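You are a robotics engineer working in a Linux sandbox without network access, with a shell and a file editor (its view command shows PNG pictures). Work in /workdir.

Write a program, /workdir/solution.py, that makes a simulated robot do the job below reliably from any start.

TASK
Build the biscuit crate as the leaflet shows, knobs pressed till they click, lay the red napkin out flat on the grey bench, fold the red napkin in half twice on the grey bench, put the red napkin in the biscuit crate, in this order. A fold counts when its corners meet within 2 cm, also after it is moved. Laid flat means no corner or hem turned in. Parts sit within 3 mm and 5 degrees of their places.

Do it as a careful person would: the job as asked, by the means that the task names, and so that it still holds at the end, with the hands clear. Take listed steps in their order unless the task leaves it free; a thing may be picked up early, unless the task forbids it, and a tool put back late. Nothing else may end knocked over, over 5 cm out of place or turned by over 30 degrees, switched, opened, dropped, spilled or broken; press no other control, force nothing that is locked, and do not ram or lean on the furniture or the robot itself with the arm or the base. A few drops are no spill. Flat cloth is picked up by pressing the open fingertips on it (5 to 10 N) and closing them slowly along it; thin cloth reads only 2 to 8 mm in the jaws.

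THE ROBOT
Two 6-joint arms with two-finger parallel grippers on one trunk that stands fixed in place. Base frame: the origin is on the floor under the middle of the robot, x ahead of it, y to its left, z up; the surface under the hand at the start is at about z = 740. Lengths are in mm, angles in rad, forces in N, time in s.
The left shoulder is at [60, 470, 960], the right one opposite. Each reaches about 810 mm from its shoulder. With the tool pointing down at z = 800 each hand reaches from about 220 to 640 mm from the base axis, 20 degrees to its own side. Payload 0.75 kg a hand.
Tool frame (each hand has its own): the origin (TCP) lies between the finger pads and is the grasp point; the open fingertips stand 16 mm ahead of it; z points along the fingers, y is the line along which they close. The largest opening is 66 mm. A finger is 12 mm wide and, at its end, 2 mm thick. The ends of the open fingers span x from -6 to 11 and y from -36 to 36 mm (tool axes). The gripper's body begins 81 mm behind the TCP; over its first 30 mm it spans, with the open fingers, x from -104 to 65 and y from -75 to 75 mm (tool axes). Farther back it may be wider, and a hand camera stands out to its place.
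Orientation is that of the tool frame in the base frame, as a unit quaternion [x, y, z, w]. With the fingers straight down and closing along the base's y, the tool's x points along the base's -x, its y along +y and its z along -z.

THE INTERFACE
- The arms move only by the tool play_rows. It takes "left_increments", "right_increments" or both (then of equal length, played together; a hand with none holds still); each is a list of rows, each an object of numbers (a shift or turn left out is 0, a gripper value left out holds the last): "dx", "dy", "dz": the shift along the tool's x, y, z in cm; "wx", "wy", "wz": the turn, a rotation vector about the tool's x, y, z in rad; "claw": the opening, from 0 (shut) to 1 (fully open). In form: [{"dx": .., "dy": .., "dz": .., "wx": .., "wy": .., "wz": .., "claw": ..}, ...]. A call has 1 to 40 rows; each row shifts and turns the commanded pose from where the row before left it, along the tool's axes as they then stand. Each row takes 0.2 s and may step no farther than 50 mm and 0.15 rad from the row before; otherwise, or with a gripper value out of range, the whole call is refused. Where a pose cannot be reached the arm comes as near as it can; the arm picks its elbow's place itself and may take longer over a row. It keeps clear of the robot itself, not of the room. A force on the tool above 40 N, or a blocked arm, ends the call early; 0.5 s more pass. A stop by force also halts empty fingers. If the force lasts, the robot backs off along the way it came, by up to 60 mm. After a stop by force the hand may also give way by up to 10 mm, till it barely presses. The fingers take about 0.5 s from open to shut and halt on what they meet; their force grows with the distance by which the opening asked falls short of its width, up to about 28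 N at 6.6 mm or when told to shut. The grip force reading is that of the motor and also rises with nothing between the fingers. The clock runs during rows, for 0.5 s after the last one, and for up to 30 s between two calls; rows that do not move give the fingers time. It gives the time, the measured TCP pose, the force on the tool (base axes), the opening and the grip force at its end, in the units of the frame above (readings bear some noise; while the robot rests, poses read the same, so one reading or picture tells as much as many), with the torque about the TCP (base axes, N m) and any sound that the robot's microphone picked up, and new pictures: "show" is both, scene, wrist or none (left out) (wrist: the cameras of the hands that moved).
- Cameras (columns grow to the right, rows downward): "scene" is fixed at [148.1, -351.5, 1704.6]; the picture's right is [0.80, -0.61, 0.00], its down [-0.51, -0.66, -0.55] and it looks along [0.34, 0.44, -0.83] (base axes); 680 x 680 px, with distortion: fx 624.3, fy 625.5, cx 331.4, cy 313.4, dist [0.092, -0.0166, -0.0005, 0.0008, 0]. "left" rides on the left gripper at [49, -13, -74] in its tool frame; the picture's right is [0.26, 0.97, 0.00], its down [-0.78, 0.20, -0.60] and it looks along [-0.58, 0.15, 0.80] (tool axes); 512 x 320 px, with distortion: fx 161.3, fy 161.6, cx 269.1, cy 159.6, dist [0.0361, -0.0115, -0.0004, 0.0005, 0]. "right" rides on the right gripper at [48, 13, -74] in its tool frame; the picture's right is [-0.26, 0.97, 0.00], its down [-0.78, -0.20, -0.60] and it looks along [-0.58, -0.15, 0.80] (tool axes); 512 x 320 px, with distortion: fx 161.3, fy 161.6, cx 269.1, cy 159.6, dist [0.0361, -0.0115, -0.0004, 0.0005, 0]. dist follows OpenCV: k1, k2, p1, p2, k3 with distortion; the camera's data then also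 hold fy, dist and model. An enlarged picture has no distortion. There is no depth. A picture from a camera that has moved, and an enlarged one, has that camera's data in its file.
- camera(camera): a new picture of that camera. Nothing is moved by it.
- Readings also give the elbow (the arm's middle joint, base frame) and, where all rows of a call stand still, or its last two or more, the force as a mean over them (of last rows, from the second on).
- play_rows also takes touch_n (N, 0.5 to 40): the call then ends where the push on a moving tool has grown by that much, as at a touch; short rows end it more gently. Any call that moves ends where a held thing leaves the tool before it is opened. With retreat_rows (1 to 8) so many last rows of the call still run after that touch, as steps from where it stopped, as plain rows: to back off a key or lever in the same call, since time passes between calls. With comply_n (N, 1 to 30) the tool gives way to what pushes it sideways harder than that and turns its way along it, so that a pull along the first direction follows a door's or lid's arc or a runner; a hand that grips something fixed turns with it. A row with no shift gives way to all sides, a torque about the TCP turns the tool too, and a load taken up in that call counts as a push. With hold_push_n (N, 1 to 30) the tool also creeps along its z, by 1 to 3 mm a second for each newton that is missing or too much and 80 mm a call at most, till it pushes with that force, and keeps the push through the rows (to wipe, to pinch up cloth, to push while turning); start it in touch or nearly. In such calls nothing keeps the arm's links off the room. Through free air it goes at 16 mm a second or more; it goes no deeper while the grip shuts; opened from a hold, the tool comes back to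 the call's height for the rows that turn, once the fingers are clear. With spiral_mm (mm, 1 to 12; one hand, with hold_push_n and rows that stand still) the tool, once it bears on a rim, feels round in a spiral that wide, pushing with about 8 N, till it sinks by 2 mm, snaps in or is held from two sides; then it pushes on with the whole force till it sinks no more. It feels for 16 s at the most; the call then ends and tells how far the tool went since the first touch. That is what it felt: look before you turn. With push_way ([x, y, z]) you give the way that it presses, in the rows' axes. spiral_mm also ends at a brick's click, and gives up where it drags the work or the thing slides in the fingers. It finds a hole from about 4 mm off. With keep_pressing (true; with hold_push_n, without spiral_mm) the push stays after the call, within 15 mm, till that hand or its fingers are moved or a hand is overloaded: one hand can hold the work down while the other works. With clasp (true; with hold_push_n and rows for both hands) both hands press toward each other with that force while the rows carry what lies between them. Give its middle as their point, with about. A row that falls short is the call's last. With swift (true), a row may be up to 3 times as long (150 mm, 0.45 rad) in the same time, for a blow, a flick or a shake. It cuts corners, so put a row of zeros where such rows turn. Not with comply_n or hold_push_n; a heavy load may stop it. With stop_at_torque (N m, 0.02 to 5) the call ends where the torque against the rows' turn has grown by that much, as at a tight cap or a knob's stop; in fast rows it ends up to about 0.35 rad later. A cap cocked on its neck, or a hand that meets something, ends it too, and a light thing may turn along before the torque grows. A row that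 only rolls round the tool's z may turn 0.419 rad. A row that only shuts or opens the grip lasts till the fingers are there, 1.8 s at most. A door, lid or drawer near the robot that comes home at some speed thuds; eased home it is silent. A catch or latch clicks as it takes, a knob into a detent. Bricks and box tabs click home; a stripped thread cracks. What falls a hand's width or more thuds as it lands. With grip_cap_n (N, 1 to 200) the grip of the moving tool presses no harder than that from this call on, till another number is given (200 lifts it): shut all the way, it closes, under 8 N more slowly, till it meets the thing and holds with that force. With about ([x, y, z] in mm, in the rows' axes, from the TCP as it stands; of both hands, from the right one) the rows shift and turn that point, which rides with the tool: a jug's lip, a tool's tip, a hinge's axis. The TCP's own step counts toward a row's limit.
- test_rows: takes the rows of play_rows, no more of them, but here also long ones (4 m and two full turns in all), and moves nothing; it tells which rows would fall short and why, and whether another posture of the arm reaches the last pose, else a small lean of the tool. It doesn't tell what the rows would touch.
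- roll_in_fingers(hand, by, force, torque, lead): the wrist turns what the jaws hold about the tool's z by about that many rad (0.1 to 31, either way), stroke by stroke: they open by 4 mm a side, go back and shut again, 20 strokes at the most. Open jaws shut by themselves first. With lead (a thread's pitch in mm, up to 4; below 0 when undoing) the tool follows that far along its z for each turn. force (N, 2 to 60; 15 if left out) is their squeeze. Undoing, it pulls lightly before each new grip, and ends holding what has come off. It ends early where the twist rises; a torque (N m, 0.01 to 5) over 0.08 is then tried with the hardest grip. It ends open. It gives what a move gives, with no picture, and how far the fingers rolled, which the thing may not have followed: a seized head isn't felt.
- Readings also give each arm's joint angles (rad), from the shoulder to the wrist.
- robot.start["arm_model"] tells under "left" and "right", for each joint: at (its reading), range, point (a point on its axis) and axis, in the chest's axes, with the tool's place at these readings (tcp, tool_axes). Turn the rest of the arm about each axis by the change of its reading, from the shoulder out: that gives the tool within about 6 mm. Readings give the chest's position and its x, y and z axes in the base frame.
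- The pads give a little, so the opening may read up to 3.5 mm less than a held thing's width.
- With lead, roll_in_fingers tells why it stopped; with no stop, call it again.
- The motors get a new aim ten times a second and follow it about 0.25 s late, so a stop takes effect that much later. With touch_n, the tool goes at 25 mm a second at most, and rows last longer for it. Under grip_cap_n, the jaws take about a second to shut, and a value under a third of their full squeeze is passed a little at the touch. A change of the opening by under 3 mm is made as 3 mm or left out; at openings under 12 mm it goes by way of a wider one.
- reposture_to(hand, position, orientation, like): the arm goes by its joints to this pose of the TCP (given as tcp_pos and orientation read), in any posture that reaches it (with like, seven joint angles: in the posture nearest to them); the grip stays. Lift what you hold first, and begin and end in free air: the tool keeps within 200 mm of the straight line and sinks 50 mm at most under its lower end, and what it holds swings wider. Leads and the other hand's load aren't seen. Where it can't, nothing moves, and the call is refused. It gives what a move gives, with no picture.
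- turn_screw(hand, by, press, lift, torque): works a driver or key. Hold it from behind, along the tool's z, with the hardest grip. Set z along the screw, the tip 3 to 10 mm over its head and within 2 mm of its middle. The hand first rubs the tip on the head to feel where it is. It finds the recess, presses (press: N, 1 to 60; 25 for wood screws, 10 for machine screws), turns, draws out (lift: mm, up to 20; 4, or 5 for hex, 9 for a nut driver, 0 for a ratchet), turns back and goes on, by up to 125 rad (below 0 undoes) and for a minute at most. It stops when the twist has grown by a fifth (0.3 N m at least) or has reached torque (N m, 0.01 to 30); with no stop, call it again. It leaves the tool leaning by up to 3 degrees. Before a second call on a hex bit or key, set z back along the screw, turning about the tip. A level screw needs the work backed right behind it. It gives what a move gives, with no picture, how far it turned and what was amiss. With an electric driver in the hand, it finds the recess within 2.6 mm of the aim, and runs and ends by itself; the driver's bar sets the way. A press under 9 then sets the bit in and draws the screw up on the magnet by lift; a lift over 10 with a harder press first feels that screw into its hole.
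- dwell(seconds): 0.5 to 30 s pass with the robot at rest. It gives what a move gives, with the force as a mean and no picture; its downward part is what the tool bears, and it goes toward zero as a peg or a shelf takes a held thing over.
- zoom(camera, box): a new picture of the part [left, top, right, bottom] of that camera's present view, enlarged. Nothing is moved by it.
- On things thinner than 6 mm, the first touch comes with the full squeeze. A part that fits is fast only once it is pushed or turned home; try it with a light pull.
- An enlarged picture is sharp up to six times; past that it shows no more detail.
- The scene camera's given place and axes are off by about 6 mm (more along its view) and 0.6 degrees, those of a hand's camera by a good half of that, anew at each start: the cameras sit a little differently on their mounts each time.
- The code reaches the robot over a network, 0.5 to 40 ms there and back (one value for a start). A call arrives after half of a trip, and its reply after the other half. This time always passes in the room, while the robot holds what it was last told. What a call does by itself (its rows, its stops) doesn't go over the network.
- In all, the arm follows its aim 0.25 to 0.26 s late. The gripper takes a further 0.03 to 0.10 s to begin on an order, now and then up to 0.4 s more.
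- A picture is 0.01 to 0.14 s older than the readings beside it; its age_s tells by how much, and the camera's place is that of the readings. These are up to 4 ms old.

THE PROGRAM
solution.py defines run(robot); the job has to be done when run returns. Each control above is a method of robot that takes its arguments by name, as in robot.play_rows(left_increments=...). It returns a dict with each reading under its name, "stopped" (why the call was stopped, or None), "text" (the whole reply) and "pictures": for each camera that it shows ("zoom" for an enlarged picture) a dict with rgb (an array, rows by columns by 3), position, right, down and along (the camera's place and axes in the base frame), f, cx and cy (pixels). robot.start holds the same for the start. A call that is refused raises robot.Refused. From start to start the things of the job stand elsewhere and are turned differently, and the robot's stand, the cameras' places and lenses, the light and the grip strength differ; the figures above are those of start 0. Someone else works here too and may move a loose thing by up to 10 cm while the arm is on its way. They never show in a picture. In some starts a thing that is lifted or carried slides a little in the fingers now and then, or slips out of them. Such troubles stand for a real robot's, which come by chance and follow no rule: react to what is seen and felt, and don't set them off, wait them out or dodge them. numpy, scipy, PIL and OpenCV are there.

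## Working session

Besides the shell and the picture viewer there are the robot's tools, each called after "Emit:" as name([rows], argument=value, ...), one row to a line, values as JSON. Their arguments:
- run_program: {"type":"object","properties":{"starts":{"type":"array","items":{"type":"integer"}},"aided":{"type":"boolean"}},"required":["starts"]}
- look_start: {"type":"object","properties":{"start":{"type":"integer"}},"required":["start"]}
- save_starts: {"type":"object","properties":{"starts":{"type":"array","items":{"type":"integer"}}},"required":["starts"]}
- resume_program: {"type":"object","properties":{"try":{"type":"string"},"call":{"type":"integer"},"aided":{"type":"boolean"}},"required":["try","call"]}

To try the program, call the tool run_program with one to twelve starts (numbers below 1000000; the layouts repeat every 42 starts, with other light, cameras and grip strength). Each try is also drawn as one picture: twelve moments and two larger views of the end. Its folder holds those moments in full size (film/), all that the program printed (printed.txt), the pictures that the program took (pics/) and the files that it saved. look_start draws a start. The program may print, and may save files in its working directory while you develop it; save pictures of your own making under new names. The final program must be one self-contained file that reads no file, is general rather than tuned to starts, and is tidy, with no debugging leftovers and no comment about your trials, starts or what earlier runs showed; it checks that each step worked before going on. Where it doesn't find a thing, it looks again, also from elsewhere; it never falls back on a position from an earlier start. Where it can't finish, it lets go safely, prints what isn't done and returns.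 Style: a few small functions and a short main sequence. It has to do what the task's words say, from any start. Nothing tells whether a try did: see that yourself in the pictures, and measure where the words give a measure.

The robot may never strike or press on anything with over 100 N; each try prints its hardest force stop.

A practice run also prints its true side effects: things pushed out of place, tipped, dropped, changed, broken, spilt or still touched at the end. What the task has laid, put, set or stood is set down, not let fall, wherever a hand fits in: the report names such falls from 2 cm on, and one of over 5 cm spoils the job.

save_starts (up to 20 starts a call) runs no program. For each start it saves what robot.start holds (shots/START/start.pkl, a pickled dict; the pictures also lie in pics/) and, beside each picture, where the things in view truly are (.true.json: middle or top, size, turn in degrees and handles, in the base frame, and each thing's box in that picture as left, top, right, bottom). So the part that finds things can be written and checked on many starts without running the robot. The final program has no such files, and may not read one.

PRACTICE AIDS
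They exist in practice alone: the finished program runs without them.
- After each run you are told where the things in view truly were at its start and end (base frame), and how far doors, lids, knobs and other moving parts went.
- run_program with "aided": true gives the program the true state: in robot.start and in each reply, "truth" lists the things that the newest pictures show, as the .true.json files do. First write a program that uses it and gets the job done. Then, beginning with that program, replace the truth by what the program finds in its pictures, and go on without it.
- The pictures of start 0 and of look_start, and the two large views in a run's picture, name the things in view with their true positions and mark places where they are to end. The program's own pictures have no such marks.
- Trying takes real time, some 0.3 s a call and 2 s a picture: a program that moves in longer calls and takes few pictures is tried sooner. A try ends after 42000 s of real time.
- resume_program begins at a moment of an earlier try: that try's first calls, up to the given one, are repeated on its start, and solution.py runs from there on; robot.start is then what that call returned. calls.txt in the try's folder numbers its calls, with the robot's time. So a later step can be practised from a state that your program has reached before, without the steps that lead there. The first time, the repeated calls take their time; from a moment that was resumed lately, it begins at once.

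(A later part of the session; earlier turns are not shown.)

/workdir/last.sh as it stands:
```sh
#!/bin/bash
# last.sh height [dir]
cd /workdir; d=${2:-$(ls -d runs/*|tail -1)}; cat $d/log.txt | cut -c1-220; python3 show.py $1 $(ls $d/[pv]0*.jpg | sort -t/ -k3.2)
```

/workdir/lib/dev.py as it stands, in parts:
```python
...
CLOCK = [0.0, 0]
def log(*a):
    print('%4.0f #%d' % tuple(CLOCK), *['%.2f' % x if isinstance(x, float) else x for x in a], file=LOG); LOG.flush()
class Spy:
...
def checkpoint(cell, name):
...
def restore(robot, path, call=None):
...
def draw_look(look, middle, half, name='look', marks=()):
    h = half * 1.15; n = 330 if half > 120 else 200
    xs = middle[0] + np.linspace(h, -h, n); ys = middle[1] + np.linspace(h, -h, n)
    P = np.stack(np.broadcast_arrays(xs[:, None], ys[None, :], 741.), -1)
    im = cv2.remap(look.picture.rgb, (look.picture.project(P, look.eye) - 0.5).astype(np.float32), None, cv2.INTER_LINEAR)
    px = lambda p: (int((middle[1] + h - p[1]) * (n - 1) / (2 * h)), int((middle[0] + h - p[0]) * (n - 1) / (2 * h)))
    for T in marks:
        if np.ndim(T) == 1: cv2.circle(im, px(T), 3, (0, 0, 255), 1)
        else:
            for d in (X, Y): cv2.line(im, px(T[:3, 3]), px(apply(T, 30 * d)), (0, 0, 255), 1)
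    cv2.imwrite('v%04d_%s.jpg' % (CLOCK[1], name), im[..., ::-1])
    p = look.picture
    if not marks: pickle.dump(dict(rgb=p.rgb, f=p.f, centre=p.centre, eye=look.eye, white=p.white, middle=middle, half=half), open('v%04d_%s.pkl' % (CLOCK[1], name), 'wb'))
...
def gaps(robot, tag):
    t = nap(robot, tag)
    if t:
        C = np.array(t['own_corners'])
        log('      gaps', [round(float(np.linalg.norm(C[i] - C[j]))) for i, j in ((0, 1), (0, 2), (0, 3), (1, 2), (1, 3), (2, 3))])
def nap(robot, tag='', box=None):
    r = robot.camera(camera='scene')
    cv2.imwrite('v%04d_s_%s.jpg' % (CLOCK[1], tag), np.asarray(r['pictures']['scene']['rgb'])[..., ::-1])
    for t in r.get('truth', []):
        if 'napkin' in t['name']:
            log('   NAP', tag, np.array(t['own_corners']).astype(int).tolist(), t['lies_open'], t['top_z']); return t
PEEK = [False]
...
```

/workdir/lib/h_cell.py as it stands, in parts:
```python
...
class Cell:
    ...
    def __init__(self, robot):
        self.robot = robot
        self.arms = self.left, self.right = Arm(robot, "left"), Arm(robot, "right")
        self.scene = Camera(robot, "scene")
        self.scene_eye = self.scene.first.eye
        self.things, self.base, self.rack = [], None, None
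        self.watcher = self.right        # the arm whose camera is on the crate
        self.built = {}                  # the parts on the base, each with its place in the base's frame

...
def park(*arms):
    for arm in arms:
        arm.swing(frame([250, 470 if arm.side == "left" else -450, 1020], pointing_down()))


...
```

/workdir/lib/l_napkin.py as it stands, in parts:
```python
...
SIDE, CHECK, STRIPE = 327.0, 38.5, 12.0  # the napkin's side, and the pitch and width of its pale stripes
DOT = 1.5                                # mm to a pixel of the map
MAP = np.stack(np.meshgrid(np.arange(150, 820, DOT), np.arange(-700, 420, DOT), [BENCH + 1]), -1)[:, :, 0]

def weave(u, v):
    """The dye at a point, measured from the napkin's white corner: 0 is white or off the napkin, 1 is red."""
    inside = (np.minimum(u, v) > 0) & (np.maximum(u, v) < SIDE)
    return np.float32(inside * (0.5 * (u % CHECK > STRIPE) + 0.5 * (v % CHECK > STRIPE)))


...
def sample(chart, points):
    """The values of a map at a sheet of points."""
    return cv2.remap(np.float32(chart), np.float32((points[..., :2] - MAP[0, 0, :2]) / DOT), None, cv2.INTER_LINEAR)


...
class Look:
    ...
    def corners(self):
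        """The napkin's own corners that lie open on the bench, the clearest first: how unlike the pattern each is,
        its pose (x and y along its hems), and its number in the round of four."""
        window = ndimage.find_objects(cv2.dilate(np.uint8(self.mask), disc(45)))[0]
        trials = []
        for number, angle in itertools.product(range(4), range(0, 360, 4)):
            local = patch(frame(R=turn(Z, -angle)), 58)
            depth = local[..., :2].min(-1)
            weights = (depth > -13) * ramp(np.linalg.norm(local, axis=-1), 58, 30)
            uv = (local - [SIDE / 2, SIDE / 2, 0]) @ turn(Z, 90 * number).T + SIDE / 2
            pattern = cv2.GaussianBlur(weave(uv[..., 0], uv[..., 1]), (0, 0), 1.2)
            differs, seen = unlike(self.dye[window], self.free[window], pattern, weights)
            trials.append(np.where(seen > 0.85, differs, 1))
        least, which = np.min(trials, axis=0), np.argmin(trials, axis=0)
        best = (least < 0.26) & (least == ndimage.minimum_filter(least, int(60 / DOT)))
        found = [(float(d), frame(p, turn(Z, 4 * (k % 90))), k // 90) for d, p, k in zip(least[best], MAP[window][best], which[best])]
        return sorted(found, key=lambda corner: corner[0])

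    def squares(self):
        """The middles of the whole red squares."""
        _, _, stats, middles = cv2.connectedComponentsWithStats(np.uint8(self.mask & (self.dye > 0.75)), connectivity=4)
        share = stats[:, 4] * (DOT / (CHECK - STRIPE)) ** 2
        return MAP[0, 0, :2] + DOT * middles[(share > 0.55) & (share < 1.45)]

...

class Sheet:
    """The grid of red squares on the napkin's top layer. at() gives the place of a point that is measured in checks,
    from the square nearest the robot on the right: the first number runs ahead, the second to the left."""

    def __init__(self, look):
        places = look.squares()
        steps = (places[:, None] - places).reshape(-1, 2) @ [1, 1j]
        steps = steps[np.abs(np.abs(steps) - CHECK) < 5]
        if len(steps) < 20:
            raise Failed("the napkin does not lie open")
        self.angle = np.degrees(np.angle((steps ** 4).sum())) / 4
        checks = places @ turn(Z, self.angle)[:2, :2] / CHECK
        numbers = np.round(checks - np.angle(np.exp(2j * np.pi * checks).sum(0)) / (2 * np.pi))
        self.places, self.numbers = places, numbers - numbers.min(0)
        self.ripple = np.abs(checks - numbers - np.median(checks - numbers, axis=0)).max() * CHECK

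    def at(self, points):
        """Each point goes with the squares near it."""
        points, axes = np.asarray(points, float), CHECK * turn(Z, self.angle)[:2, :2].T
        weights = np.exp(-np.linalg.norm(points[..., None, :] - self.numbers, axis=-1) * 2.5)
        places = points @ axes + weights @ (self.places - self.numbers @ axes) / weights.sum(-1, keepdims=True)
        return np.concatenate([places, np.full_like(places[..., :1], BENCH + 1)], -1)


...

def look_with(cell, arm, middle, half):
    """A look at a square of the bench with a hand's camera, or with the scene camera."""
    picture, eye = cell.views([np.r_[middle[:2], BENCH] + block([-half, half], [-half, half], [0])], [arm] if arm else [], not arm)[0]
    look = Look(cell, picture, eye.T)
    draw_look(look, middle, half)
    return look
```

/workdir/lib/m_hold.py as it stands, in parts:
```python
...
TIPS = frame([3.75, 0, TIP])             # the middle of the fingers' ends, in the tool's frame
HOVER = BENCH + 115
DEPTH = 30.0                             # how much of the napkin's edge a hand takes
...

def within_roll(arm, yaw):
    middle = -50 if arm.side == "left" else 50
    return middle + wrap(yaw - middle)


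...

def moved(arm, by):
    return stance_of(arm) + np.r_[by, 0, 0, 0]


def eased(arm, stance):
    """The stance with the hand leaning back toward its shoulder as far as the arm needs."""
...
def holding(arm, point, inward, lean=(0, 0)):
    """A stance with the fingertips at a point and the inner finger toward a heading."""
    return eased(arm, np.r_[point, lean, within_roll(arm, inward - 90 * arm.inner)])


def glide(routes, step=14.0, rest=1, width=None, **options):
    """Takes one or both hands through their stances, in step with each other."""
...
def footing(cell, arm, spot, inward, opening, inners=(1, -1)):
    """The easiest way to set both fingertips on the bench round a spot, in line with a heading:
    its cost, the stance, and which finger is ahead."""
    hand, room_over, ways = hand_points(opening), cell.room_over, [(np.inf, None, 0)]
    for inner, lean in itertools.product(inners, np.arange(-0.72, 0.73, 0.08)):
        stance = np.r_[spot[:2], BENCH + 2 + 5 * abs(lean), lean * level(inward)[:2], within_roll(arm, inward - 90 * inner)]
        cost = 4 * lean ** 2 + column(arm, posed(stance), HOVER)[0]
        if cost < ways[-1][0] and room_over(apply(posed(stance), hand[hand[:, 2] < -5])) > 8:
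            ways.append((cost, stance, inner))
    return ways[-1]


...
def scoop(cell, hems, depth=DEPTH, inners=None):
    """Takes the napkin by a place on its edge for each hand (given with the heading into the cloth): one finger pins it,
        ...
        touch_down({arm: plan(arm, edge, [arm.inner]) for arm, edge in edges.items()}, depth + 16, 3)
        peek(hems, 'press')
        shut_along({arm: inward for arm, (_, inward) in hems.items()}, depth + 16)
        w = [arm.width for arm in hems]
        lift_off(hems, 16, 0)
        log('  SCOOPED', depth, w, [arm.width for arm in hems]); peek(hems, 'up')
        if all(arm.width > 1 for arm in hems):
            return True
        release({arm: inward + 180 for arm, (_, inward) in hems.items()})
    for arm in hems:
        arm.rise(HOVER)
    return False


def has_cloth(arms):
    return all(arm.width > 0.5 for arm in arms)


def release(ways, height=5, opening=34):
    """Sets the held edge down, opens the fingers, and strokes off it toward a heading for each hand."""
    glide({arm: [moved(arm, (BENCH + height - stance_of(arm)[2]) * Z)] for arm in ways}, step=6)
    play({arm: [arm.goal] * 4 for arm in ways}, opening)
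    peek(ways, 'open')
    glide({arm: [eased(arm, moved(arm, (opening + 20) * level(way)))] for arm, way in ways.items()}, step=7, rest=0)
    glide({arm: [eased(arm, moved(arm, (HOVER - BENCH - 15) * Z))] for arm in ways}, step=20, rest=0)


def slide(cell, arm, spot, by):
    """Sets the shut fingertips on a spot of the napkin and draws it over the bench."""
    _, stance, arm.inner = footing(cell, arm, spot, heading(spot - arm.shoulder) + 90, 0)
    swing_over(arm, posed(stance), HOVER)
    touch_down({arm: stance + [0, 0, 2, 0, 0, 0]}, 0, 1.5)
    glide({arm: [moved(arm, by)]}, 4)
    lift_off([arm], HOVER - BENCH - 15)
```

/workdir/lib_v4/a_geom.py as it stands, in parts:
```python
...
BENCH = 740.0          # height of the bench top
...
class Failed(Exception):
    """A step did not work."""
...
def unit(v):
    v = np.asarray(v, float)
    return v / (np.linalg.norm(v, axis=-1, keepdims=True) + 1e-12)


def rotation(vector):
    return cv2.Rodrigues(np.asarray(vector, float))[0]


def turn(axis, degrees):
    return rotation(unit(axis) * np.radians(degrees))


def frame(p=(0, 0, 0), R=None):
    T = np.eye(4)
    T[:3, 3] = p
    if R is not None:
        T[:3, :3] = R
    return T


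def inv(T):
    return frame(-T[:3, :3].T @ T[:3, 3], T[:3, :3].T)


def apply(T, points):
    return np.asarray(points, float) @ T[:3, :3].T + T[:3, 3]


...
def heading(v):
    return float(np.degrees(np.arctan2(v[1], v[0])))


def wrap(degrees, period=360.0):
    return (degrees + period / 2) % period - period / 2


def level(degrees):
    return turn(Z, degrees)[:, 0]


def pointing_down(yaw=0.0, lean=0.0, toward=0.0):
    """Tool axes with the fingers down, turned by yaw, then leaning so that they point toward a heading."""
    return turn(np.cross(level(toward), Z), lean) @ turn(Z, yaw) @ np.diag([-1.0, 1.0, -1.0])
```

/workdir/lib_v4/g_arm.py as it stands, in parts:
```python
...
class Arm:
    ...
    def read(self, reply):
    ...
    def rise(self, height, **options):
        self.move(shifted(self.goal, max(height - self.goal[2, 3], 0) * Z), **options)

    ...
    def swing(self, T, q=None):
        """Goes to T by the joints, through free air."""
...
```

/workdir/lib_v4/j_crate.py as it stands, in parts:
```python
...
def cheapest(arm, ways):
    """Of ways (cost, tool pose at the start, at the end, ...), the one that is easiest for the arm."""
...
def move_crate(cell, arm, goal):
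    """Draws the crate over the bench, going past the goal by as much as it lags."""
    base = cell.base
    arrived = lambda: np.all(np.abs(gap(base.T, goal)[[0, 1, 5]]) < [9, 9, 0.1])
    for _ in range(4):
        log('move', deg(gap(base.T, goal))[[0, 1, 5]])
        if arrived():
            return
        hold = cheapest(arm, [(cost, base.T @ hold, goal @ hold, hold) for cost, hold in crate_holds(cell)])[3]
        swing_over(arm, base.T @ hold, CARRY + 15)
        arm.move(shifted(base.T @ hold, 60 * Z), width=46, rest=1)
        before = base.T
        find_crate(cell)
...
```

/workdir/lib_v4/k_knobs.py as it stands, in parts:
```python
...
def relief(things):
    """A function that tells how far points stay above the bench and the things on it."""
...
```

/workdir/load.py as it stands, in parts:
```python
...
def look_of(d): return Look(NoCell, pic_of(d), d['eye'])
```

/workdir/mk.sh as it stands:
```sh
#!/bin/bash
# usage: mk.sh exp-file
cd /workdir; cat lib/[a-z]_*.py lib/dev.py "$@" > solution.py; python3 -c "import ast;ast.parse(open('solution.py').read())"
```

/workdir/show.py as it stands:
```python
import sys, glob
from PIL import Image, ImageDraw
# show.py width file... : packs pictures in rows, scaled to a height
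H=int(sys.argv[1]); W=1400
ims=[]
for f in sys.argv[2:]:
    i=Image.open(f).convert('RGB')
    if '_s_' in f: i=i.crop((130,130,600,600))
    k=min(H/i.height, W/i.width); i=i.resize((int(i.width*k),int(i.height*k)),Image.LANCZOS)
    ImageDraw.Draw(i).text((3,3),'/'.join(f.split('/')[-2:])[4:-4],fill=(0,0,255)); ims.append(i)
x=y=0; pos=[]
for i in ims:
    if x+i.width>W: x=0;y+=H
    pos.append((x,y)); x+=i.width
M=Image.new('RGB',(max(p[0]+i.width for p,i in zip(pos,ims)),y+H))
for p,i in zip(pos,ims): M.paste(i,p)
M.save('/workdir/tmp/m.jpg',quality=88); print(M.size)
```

View /workdir/tmp/m.jpg

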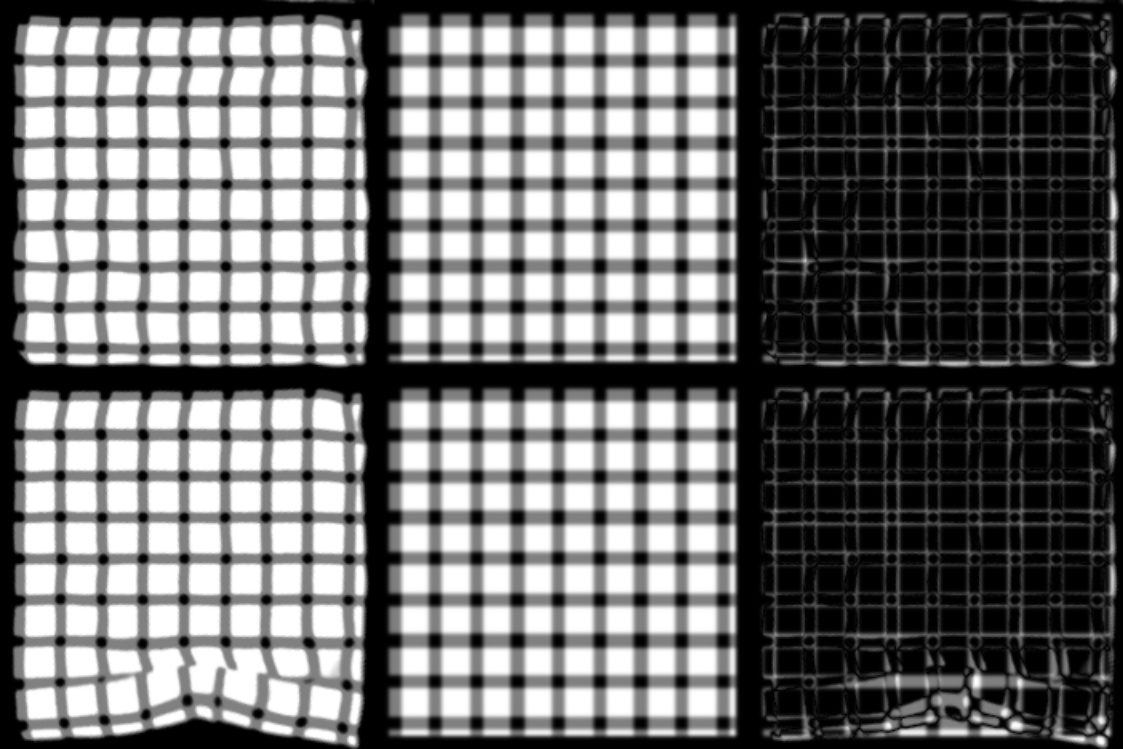

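```bash
cd /workdir; python3 - <<'EOF'
s=open('lib/l_napkin.py').read()
s=s.replace("np.arange(150, 820, DOT), np.arange(-700, 420, DOT)","np.arange(190, 730, DOT), np.arange(-700, 380, DOT)")
a=s.index("class Sheet:"); b=s.index("def look_with")
s=s[:a]+'''def grid_of(places):
    """Numbers the middles of red squares by row and column, from 0. Also gives the grid's two steps."""
    steps = (places[:, None] - places).reshape(-1, 2) @ [1, 1j]
    axes = turn(Z, np.degrees(np.angle((steps[np.abs(np.abs(steps) - CHECK) < 5] ** 4).sum())) / 4)[:2, :2]
    checks = places @ axes / CHECK
    numbers = np.round(checks - np.angle(np.exp(2j * np.pi * checks).sum(0)) / (2 * np.pi))
    return numbers - numbers.min(0), CHECK * axes.T


def lies_flat(look):
    """Whether all the napkin's squares are to be seen, in their rows, and no corner or hem is missing round them."""
    places = look.squares()
    log('   squares', len(places), 'area', look.area / SIDE ** 2)
    if len(places) != 64:
        return False
    numbers, steps = grid_of(places)
    bends = places - numbers @ steps
    uv = np.stack(np.meshgrid(*[np.arange(-9, SIDE + 9, DOT)] * 2, indexing="ij"), -1)
    pattern, seen = weave(uv[..., 0], uv[..., 1]), []
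    for flips in itertools.product((0, 1), repeat=2):
        checks = np.abs(7 * np.array(flips) - (uv - (CHECK + STRIPE) / 2) / CHECK + 20) - 20 if False else (uv - (CHECK + STRIPE) / 2) / CHECK
        checks = np.where(flips, 7 - checks, checks)
        weights = np.exp(-2.5 * np.linalg.norm(checks[..., None, :] - numbers, axis=-1))
        seen.append(sample(look.dye, checks @ steps + weights @ bends / weights.sum(-1, keepdims=True)))
    dye = min(seen, key=lambda chart: np.abs(chart - pattern).mean())
    missing = cv2.distanceTransform(np.uint8((dye < 0.15) & (cv2.blur(pattern, (3, 3)) > 0.2)), cv2.DIST_L2, 5).max() * DOT
    log('   flat: ripple', float(np.ptp(bends, axis=0).max()), 'missing', float(missing), numbers.max(0))
    return numbers.max() == 7 and np.ptp(bends, axis=0).max() < 20 and missing < 6.5


'''.replace("        checks = np.abs(7 * np.array(flips) - (uv - (CHECK + STRIPE) / 2) / CHECK + 20) - 20 if False else (uv","        checks = (uv")+s[b:]
s+='''

def look_down(cell, arms=None, middle=(450, -30), half=290):
    """Takes the hands out of the way and looks at the napkin with the scene camera."""
    park(*(cell.arms if arms is None else arms))
    return look_with(cell, None, np.array(middle, float), half)
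'''
s=s.replace("(least < 0.26)","(least < 0.2)")
open('lib/l_napkin.py','w').write(s)

s=open('lib/h_cell.py').read()
s=s.replace('''        arm.swing(frame([250, 470 if arm.side == "left" else -450, 1020], pointing_down()))''','''        T = frame([250, 470 if arm.side == "left" else -450, 1020], pointing_down())
        if not np.allclose(arm.goal, T):
            arm.swing(T)''')
open('lib/h_cell.py','w').write(s)

s=open('lib/m_hold.py').read()
a=s.index("def within_roll"); b=s.index("def moved")
s=s[:a]+'''def within_roll(arm, point, yaw, limit=180):
    """The turn about the upright as the wrist has to reach it, with the hand at a point."""
    waist = heading(point - arm.shoulder)
    return waist + np.clip(wrap(yaw - waist), -limit, limit)


def stance_of(arm):
    axes, point = arm.goal[:3, :3], (arm.goal @ TIPS)[:3, 3]
    lean = unit(np.cross(-Z, axes[:, 2])) * np.arccos(np.clip(-axes[2, 2], -1, 1))
    return np.r_[point, lean[:2], within_roll(arm, point, heading(-rotation(-lean) @ axes[:, 0]))]


'''+s[b:]
s=s.replace("within_roll(arm, inward - 90 * arm.inner)])","within_roll(arm, np.array(point), inward - 90 * arm.inner, 150)])")
s=s.replace("within_roll(arm, inward - 90 * inner)]","within_roll(arm, spot, inward - 90 * inner)]")
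s=s.replace("release({arm: inward + 180 for arm, (_, inward) in hems.items()})","let_go(*hems)")
s=s.replace("    for arm in hems:\n        arm.rise(HOVER)\n    return False","    back_off(hems)\n    return False")
a=s.index("def release("); b=s.index("def slide(")
s=s[:a]+'''def back_off(arms):
    glide({arm: [eased(arm, moved(arm, max(HOVER - 15 - stance_of(arm)[2], 0) * Z))] for arm in arms}, 20, 0)


def let_go(*arms, height=9):
    """Lowers what the hands hold to the bench, and opens them away from the cloth."""
    glide({arm: [moved(arm, (BENCH + height - stance_of(arm)[2]) * Z)] for arm in arms}, 8)
    outward = {arm: -arm.inner * level(stance_of(arm)[5] + 90) for arm in arms}
    glide({arm: [eased(arm, moved(arm, 12 * outward[arm]))] for arm in arms}, 4, 2, 40)
    glide({arm: [eased(arm, moved(arm, 30 * outward[arm] + 15 * Z))] for arm in arms}, 8, 0)
    back_off(arms)


'''+s[b:]
open('lib/m_hold.py','w').write(s)
EOF
cat > lib/n_flat.py <<'EOF'


# ---------------------------------------------------------------- laying the napkin flat

INSET = 26.0                             # a corner is held this far along its hem
SPAN = SIDE - INSET - DEPTH - 6          # how far apart the hands are when they hold two corners of one hem


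def side_of(arm):
    return 1 if arm.side == "left" else -1


def by_corner(T, along=INSET):
    """The places on a corner's two hems where it can be taken, each with the heading into the cloth."""
    return [(apply(T, along * hem), heading(T[:3, :3] @ inward)) for hem, inward in ((X, Y), (Y, X))]


def effort(cell, arm, hem):
    return footing(cell, arm, hem[0] + (DEPTH / 2 - 7) * level(hem[1]), hem[1], DEPTH + 16)[0] + 10 * (hem[0][0] - 16 * level(hem[1])[0] < BRINK)


def take_best(cell, offers):
    """Of offers (cost, arm, place on the napkin's edge), takes the one that is easiest. Gives the arm, or None."""
    rated = [(cost + effort(cell, arm, hem) + cell.chance.uniform(0, 0.7), arm, hem) for cost, arm, hem in offers]
    cost, arm, hem = min(rated, key=lambda offer: offer[0], default=(np.inf, None, None))
    log('take best', cost, arm and arm.side, hem)
    return arm if cost < 9 and scoop(cell, {arm: hem}, DEPTH + cell.chance.uniform(0, 8)) else None


def edge_offers(look, arms):
    """Places all round the napkin's outline, the outermost the cheapest."""
    outline, middle = look.outline(), look.points.mean(0)
    far = np.linalg.norm(outline - middle, axis=1)
    picks = np.flatnonzero(far == ndimage.maximum_filter1d(far, 25, mode="wrap"))
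    inward = lambda p: heading(look.points[np.linalg.norm(look.points - p, axis=1) < 45].mean(0) - p)
    return [(5 - 3 * far[i] / far.max(), arm, (outline[i], inward(outline[i]))) for i in np.union1d(picks, np.arange(0, len(far), 60)) for arm in arms]


def corner_offers(corners, arms):
    return [(40 * max(differs - 0.13, 0), arm, hem) for differs, T, _ in corners for hem in by_corner(T) for arm in arms]


def hang(arm):
    """Lifts the napkin till it hangs free from one hand."""
    now = stance_of(arm)
    inward = now[5] + 90 * arm.inner
    glide({arm: [holding(arm, [min(now[0], 590), now[1], z], inward) for z in (BENCH + 200, BENCH + 445)]}, 22)


def trail(arm, start, end):
    """Lowers the hanging napkin at one place and draws it out toward another, so that its lowest corner lies open behind."""
    start, end = np.r_[start, BENCH], np.r_[end, BENCH]
    inward, now = heading(start - end), stance_of(arm)
    over = holding(arm, start + 445 * Z, inward)
    glide({arm: [holding(arm, [now[0], max(now[1], min(start[1], -190)), now[2]], now[5] + 90 * arm.inner), over]}, 22, 4)
    glide({arm: [holding(arm, start + k * (end - start) + up * Z, inward) for k, up in ((0, 400), (0.13, 360), (1, 120))]})


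def straight_run(look, T, hem):
    """How far a corner's hem runs straight along the napkin's outline."""
    outline = apply(inv(T), look.outline())
    along = outline[np.abs(outline @ (X + Y - hem)) < 7] @ hem
    along = np.sort(np.r_[20, along[along > 20], np.inf])
    return along[np.argmax(np.diff(along) > 14)]


def both_at(hands, x, up, inward, half=SPAN / 2, toe=0):
    """Stances for two hands side by side, the cloth leaving them toward a heading."""
    return {arm: holding(arm, [x, side_of(arm) * half, BENCH + up], inward - side_of(arm) * toe * np.cos(np.radians(inward))) for arm in hands}


def carry(stops, **options):
    return glide({arm: [stop[arm] for stop in stops] for arm in stops[0]}, **options)


def lift_both(cell):
    glide({arm: [eased(arm, moved(arm, max(BENCH + 110 - stance_of(arm)[2], 0) * Z))] for arm in cell.arms}, rest=0)


def lay_out(cell, toe):
    """Hangs the napkin from the two corners that the hands hold, and brushes it down onto the bench toward the robot."""
    at = lambda *stops: [both_at(cell.arms, x, up, 0, toe=toe) for x, up in stops]
    lift_both(cell)
    carry(at((480, 330), (640, 320)), step=24, rest=4)
    nap(cell.robot, 'hang2')
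    carry(at((635, 285), (555, 255), (465, 205), (375, 115), (325, 50), (NEAR_HEM + DEPTH, 14)), step=12)
    let_go(*cell.arms)


def next_corner(cell, holder):
    """With one corner in a hand, gets a neighbouring one into the other. The opposite corner trails behind; held beside that one,
    the napkin hangs with one of its other corners lowest, and laid down, it shows that corner."""
    other, side = next(arm for arm in cell.arms if arm is not holder), side_of(holder)
    park(other)
    hang(holder)
    trail(holder, (345, -115 * side), (560, 200 * side))
    nap(cell.robot, 'kite')
    for _ in range(3):
        look = look_down(cell, [other])
        tails = [T for _, T, _ in look.corners() if np.linalg.norm(T[:3, 3] - stance_of(holder)[:3]) > 340]
        runs = [(min(straight_run(look, T, hem) - 22, 110), T, k) for T in tails[:1] for k, hem in enumerate((X, Y))]
        log('runs', [r[0] for r in runs])
        offers = [((110 - run) / 20, other, by_corner(T, max(run, 55))[k]) for run, T, k in runs if run > 35]
        if not has_cloth([holder]) or not offers:
            return False
        if take_best(cell, offers):
            break
    else:
        return False
    at = lambda *stops: [both_at(cell.arms, x, up, 180, 148, 50) for x, up in stops]
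    lift_both(cell)
    carry(at((400, 290), (290, 275)), step=20, rest=3)
    carry(at((290, 225), (420, 130), (560, 30)))
    nap(cell.robot, 'tri')
    let_go(other)
    for _ in range(3):
        near = [corner for corner in look_down(cell, [other]).corners() if corner[1][0, 3] < 400]
        near = sorted(near, key=lambda corner: corner[1][0, 3])[:1]
        if not has_cloth([holder]) or not near:
            return False
        if take_best(cell, corner_offers(near, [other])):
            return True
    return False


def take_hem(cell, corners):
    """Takes two corners that lie open at the ends of one hem, one with each hand."""
    offers = []
    for (_, left, _), (_, right, _) in itertools.permutations(corners, 2):
        across = left[:3, 3] - right[:3, 3]
        if 270 < np.linalg.norm(across) < SIDE + 15 and across[1] > 0.65 * np.linalg.norm(across):
            hems = [max(by_corner(T), key=lambda hem: (hem[0] - T[:3, 3]) @ way) for T, way in ((left, -across), (right, across))]
            if all(abs(level(inward) @ unit(across)) < 0.45 for _, inward in hems) and level(hems[0][1]) @ level(hems[1][1]) > 0:
                offers.append((sum(map(effort, [cell] * 2, cell.arms, hems)) - level(hems[0][1])[0] + cell.chance.uniform(0, 1), hems))
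    cost, hems = min(offers, key=lambda offer: offer[0], default=(np.inf, None))
    log('take hem', cost, hems)
    return None if cost > 12 else scoop(cell, dict(zip(cell.arms, hems)))


def lay_flat(cell):
    """Works on the napkin, however it lies, till it is flat."""
    for _ in range(14):
        look = look_down(cell)
        nap(cell.robot, 'round')
        if lies_flat(look):
            return look
        corners = look.corners()
        log('CORNERS', [(round(d, 2), T[:2, 3].round(), round(heading(T[:, 0])), n) for d, T, n in corners])
        taken = take_hem(cell, corners)
        if taken is None:
            holder = take_best(cell, corner_offers(corners, cell.arms) + edge_offers(look, cell.arms))
            if holder and next_corner(cell, holder):
                lay_out(cell, 45)
            elif holder:
                let_go(holder)
        elif taken:
            lay_out(cell, 0)
    raise Failed("the napkin is not laid flat")
EOF
python3 - <<'EOF'
s=open('/workdir/lib/n_flat.py').read()
s=s.replace("INSET = 26.0 ","BRINK, NEAR_HEM = 252.0, 278.0             # the bench begins before the one; the napkin is laid behind the other\nINSET = 26.0 ")
s=s.replace("def effort(cell","def hardship(cell").replace("cost + effort(","cost + hardship(").replace("map(effort,","map(hardship,")
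open('/workdir/lib/n_flat.py','w').write(s)
s=open('/workdir/lib/h_cell.py').read()
s=s.replace("        self.built = {} ","        self.chance = np.random.default_rng(0)     # varies the way of a renewed attempt\n        self.built = {} ")
open('/workdir/lib/h_cell.py','w').write(s)
s=open('/workdir/lib/dev.py').read()
s=s.replace("    cv2.imwrite('v%04d_s_%s.jpg'","    if tag in ('hang2', 'end') or tag[0] == '!': cv2.imwrite('v%04d_s_%s.jpg'")
s=s.replace("    cv2.imwrite('v%04d_%s.jpg' % (CLOCK[1], name), im[..., ::-1])\n    p = look","    cv2.imwrite(('v%04d_%s.jpg' if half > 120 or PEEK[0] else 'h%04d_%s.jpg') % (CLOCK[1], name), im[..., ::-1])\n    p = look")
open('/workdir/lib/dev.py','w').write(s)
EOF
cat > t22.py <<'EOF'
exec(open('load.py').read())
import sys
for f in sys.argv[1:]:
    d=pickle.load(open(f,'rb')); look=look_of(d); t=time.time(); print(f, lies_flat(look), time.time()-t); t=time.time()
    print([(round(d, 2), T[:2, 3].round(), round(heading(T[:, 0])), n) for d, T, n in look.corners()], time.time()-t)
EOF
python3 t22.py runs/040_start3/v0427_look.pkl runs/041_start3/v0455_look.pkl runs/035_start3/v0418_look.pkl runs/040_start3/v0461_look.pkl; grep -nE "base|CHECK" runs/020_start3/log.txt; tail -3 runs/020_start3/calls.txt
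```

```text
   squares 64 area 1.01
   flat: ripple 7.72 missing 3.00 [7. 7.]
runs/040_start3/v0427_look.pkl True 0.5309760570526123
[(0.09, array([ 265., -163.]), -4, 0), (0.11, array([ 594., -152.]), 92, 1), (0.13, array([254., 162.]), -88, 3), (0.14, array([580., 179.]), -176, 2)] 5.5263776779174805
   squares 58 area 0.98
runs/041_start3/v0455_look.pkl False 0.0008749961853027344
[(0.09, array([ 349., -202.]), 8, 0), (0.1, array([ 673., -120.]), 112, 1), (0.12, array([276., 116.]), -76, 3), (0.14, array([601., 179.]), -176, 2)] 5.592941999435425
   squares 64 area 1.00
   flat: ripple 7.50 missing 3.00 [7. 7.]
runs/035_start3/v0418_look.pkl True 0.431903600692749
[(0.09, array([ 280., -140.]), 0, 0), (0.11, array([ 602., -134.]), 92, 1), (0.13, array([264., 182.]), -88, 3), (0.14, array([592., 198.]), -176, 2)] 5.375262260437012
   squares 26 area 0.47
runs/040_start3/v0461_look.pkl False 0.0009033679962158203
[(0.11, array([ 418., -172.]), 88, 1), (0.13, array([253., 155.]), -84, 2), (0.14, array([422., 168.]), -172, 1), (0.16, array([ 271., -166.]), -4, 0)] 4.303766965866089
35: 118 #122 base [389.1  21.1] -6.13
38: 132 #133 base [ 368.3 -123.7] 4.62
41: 151 #146 base [ 361.  -268.3] 5.56
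44: 167 #159 base [ 365.  -361.3] 5.54
47: 180 #172 base [ 365.7 -366.2] 3.47
50: 194 #185 base [ 367.1 -367.4] 2.96
51: 197 #188 CHECKPOINT swapped
70: 232 #207 CHECKPOINT kite
205 232.0 s play_rows
206 232.0 s zoom
207 232.7 s camera
```

```bash
cd /workdir; python3 - <<'EOF'
s=open('/workdir/lib/n_flat.py').read()
s=s.replace("taken = take_hem(cell, corners)","taken = take_hem(cell, corners) if look.area > 0.56 * SIDE ** 2 else None")
open('/workdir/lib/n_flat.py','w').write(s)
s=open('/workdir/lib/l_napkin.py').read()
s=s.replace("middle=(450, -30), half=290","middle=(460, -100), half=360")
open('/workdir/lib/l_napkin.py','w').write(s)
EOF
cat > exp/g1.py <<'EOF'


def run(robot):
    robot = Spy(robot)
    cell = restore(robot, '/workdir/runs/020_start3/swapped.pkl'); L, R = cell.arms
    cell.room_over = relief(cell.things)
    lay_flat(cell); gaps(robot, 'flat')
    checkpoint(cell, 'flat')
EOF
sed -i 's/for _ in range(14):/for _ in range(4):/' lib/n_flat.py; ./mk.sh exp/g1.py; sed -i 's/for _ in range(4):/for _ in range(14):/' lib/n_flat.py
```

```text
(no output)
```

Emit:
resume_program(try="020_start3", call=188, aided=true)

```text
start 3: the program crashed; ended at 546 s after 148 calls; force stops 0; side effects: none; picture: runs/042_start3/film.png
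truly, at the start (base frame, mm): crate base middle [493.0, 64.0, 779.0], turned -78.0 degrees; green fir side middle [475.0, 405.0, 773.0], turned 0.0 degrees; red star side middle [475.0, 370.0, 773.0], turned 0.0 degrees; cream arched side middle [475.0, 335.0, 784.0], turned 0.0 degrees; green fir side middle [475.0, 300.0, 773.0], turned 0.0 degrees; handle rail middle [475.0, 486.0, 781.0], turned 0.0 degrees; handle rail middle [475.0, 443.0, 781.0], turned 0.0 degrees; red corner knob middle [303.0, 489.0, 759.0], turned -78.0 degrees; red corner knob middle [277.0, 421.0, 752.0], turned 149.0 degrees; red corner knob middle [320.0, 347.0, 759.0], turned -102.0 degrees; red corner knob middle [268.0, 248.0, 750.0], turned -119.0 degrees; red napkin middle [428.0, -245.0, 756.0], its own corners [[388.0, -284.0, 741.0], [329.0, -239.0, 754.0], [415.0, -145.0, 741.0], [532.0, -329.0, 741.0]], 35% lying open; grey bench top [645.0, 30.0, 740.0], turned 90.0 degrees; biscuit crate top [493.0, 64.0, 749.0], turned -78.0 degrees; crate parts board middle [450.0, 390.0, 750.0], turned -90.0 degrees
truly, at the end (base frame, mm): crate base middle [366.0, -367.0, 779.0], turned -87.0 degrees; green fir side middle [475.0, 405.0, 773.0], turned 0.0 degrees; red star side middle [475.0, 370.0, 773.0], turned 0.0 degrees; cream arched side middle [475.0, 335.0, 784.0], turned 0.0 degrees; green fir side middle [475.0, 300.0, 773.0], turned 0.0 degrees; handle rail middle [475.0, 486.0, 781.0], turned 0.0 degrees; handle rail middle [475.0, 443.0, 781.0], turned 0.0 degrees; red corner knob middle [303.0, 489.0, 759.0], turned -78.0 degrees; red corner knob middle [277.0, 421.0, 752.0], turned 149.0 degrees; red corner knob middle [320.0, 347.0, 759.0], turned -102.0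 degrees; red corner knob middle [268.0, 248.0, 750.0], turned -119.0 degrees; red napkin middle [422.0, -8.0, 743.0], its own corners [[314.0, 148.0, 741.0], [319.0, -89.0, 741.0], [570.0, -189.0, 746.0], [576.0, 123.0, 756.0]], 88% lying open; grey bench top [645.0, 30.0, 740.0], turned 90.0 degrees; crate parts board middle [450.0, 390.0, 750.0], turned -90.0 degrees
Traceback (most recent call last):
  File "solution.py", line 1854, in run
    lay_flat(cell); gaps(robot, 'flat')
    ~~~~~~~~^^^^^^
  File "solution.py", line 1750, in lay_flat
    raise Failed("the napkin is not laid flat")
<run_path>.Failed: the napkin is not laid flat
```

```bash
cd /workdir; ./last.sh 270 | grep -v plan
```

```text
 198 #191    NAP round [[635, -396, 741], [527, -439, 743], [667, -437, 741], [640, -166, 766]] 0.29 801.00
 198 #191    squares 15 area 0.27
 198 #191 CORNERS [(0.18, array([ 715., -439.]), 100, np.int64(0))]
 198 #191 take best 2.93 right (array([ 689.4, -443.5,  741. ]), 99.9999999999)
 206 #194   edges (array([ 689.4, -443.5,  741. ]), 99.9999999999) [ 689.5 -444.   741. ]
 215 #200   SCOOPED 35.48 [6.3] [1.9]
 236 #204    NAP kite [[360, 91, 741], [543, 30, 741], [559, -200, 866], [444, 10, 756]] 0.36 870.00
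 236 #205 runs [np.float64(51.1107346599273), np.float64(24.4700121930519)]
 236 #205 take best 3.48 left (array([350.8,  62.8, 741. ]), -6.000000000264006)
 243 #208   edges (array([350.8,  62.8, 741. ]), -6.000000000264006) [346.3  63.3 741. ]
 253 #214   SCOOPED 35.51 [1.8] [1.8]
 276 #219    NAP tri [[501, 114, 794], [370, -3, 745], [561, -147, 776], [475, 88, 741]] 0.45 794.00
 297 #232    NAP round [[492, 236, 741], [371, -2, 746], [580, -133, 741], [477, 88, 742]] 0.56 773.00
 297 #232    squares 37 area 0.57
 297 #232 CORNERS [(0.12, array([494., 238.]), -112, np.int64(2))]
 297 #232 take hem inf None
 297 #232 take best 0.42 left (array([484.8, 213.4, 741. ]), -22.000000000248047)
 306 #235   edges (array([484.8, 213.4, 741. ]), -22.000000000248047) [481.5 214.7 741. ]
 316 #241   SCOOPED 37.54 [1.9] [1.9]
 341 #246    NAP kite [[569, 184, 865], [442, 39, 760], [380, -114, 746], [507, 22, 741]] 0.28 880.00
 341 #247 runs [np.float64(39.327160661640505), np.float64(41.0)]
 341 #247 take best 3.59 right (array([377.5, -60. , 741. ]), 0.0)
 350 #250   edges (array([377.5, -60. , 741. ]), 0.0) [381. -60. 741.]
 360 #256   SCOOPED 35.03 [7.5] [1.8]
 390 #262    NAP tri [[567, 131, 775], [546, -72, 760], [564, -123, 810], [431, -58, 741]] 0.36 810.00
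 411 #275    NAP round [[534, 190, 748], [556, -70, 760], [552, -226, 744], [442, -60, 741]] 0.44 781.00
 411 #275    squares 24 area 0.45
 411 #275 CORNERS [(0.11, array([ 554., -229.]), 48, np.int64(0)), (0.14, array([544., 209.]), -124, np.int64(1)), (0.19, array([592., 188.]), 164, np.int64(0))]
 411 #275 take best 0.46 right (array([ 571.9, -209.7,  741. ]), 137.999999999952)
 421 #278   edges (array([ 571.9, -209.7,  741. ]), 137.999999999952) [ 570.8 -208.7  741. ]
 431 #284   SCOOPED 34.10 [1.9] [1.9]
 450 #288    NAP kite [[329, 63, 741], [435, -42, 741], [561, -217, 861], [435, -29, 745]] 0.33 874.00
 450 #289 runs [np.float64(-2.0), 110]
 450 #289 take best 0.83 left (array([419.8,  51.9, 741. ]), -100.00000000026004)
 457 #292   edges (array([419.8,  51.9, 741. ]), -100.00000000026004) [419.7  51.4 741. ]
 467 #298   SCOOPED 30.53 [5.4] [1.5]
 480 #302    NAP tri [[505, 201, 741], [381, -17, 743], [559, -169, 769], [524, 80, 754]] 0.62 786.00
 501 #315    NAP round [[493, 215, 741], [384, -18, 743], [559, -182, 741], [524, 79, 755]] 0.65 772.00
 501 #315    squares 44 area 0.67
 501 #315 CORNERS [(0.17, array([ 553., -186.]), 56, np.int64(1)), (0.19, array([481., 230.]), -132, np.int64(3)), (0.2, array([338., -76.]), -16, np.int64(0))]
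 501 #315 take hem 0.27 [(array([463.6, 210.7, 741. ]), -42.000000000228006), (array([345.7, -51. , 741. ]), -16.00000000034399)]
 512 #320   edges (array([463.6, 210.7, 741. ]), -42.000000000228006) (array([345.7, -51. , 741. ]), -16.00000000034399) [467.7 207.  741. ] [343.3 -50.3 741. ]
 523 #327   SCOOPED 30.00 [1.9, 6.8] [1.9, 1.9]
 530 #330    NAP hang2 [[641, 135, 1057], [628, -89, 1035], [658, -177, 802], [658, 120, 803]] 0.12 1077.00
(1350, 810)
```

View /workdir/tmp/m.jpg

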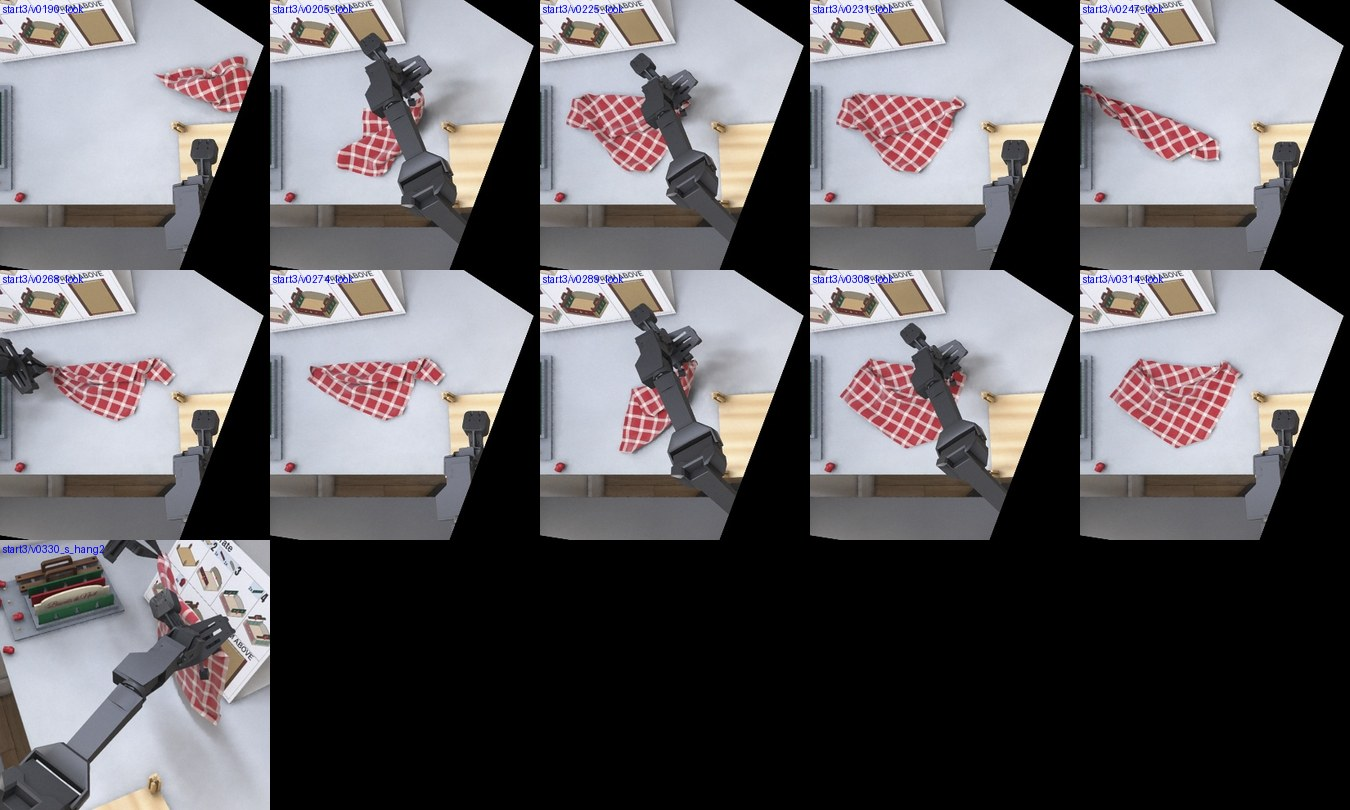

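```bash
cd /workdir; ls; wc -l lib/*.py exp/*.py; cat mk.sh last.sh
```

```text
exp
exp0.py
fake.py
last.sh
lib
lib_v1
lib_v2
lib_v3
lib_v4
load.py
mk.sh
montage.py
pics
runs
shots
show.py
solution.py
start0
t1.py
t10.py
t11.py
t12.py
t13.py
t14.py
t15.py
t16.py
t17.py
t18.py
t19.py
t2.py
t20.py
t21.py
t22.py
t3.py
t4.py
t5.py
t6.py
t7.py
t8.py
t9.py
tmp
    80 lib/a_geom.py
    38 lib/base0.py
    83 lib/c_eye.py
    65 lib/d_shape.py
    97 lib/dev.py
   178 lib/e_fit.py
    35 lib/f_parts.py
   234 lib/g_arm.py
    80 lib/h_cell.py
    28 lib/i_find.py
   209 lib/j_crate.py
   298 lib/k_knobs.py
   145 lib/l_napkin.py
   156 lib/m_hold.py
   159 lib/n_flat.py
   241 exp/cl.py
    89 exp/cl2.py
    22 exp/e1.py
    15 exp/e10.py
    37 exp/e2.py
    30 exp/e3.py
    36 exp/e4.py
    26 exp/e5.py
    44 exp/e6.py
    82 exp/e7.py
    91 exp/e8.py
    18 exp/e9.py
    15 exp/f1.py
    14 exp/f2.py
    39 exp/ft.py
     8 exp/g1.py
    47 exp/n1.py
    19 exp/n10.py
    29 exp/n11.py
    13 exp/n12.py
    19 exp/n13.py
    19 exp/n14.py
    20 exp/n2.py
    23 exp/n3.py
    44 exp/n4.py
    17 exp/n5.py
    39 exp/n6.py
    25 exp/n7.py
    46 exp/n8.py
    19 exp/n9.py
    61 exp/prelude.py
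  3132 total
#!/bin/bash
# usage: mk.sh exp-file
cd /workdir; cat lib/[a-z]_*.py lib/dev.py "$@" > solution.py; python3 -c "import ast;ast.parse(open('solution.py').read())"
#!/bin/bash
# last.sh height [dir]
cd /workdir; d=${2:-$(ls -d runs/*|tail -1)}; cat $d/log.txt | cut -c1-220; python3 show.py $1 $(ls $d/[pv]0*.jpg | sort -t/ -k3.2)
```

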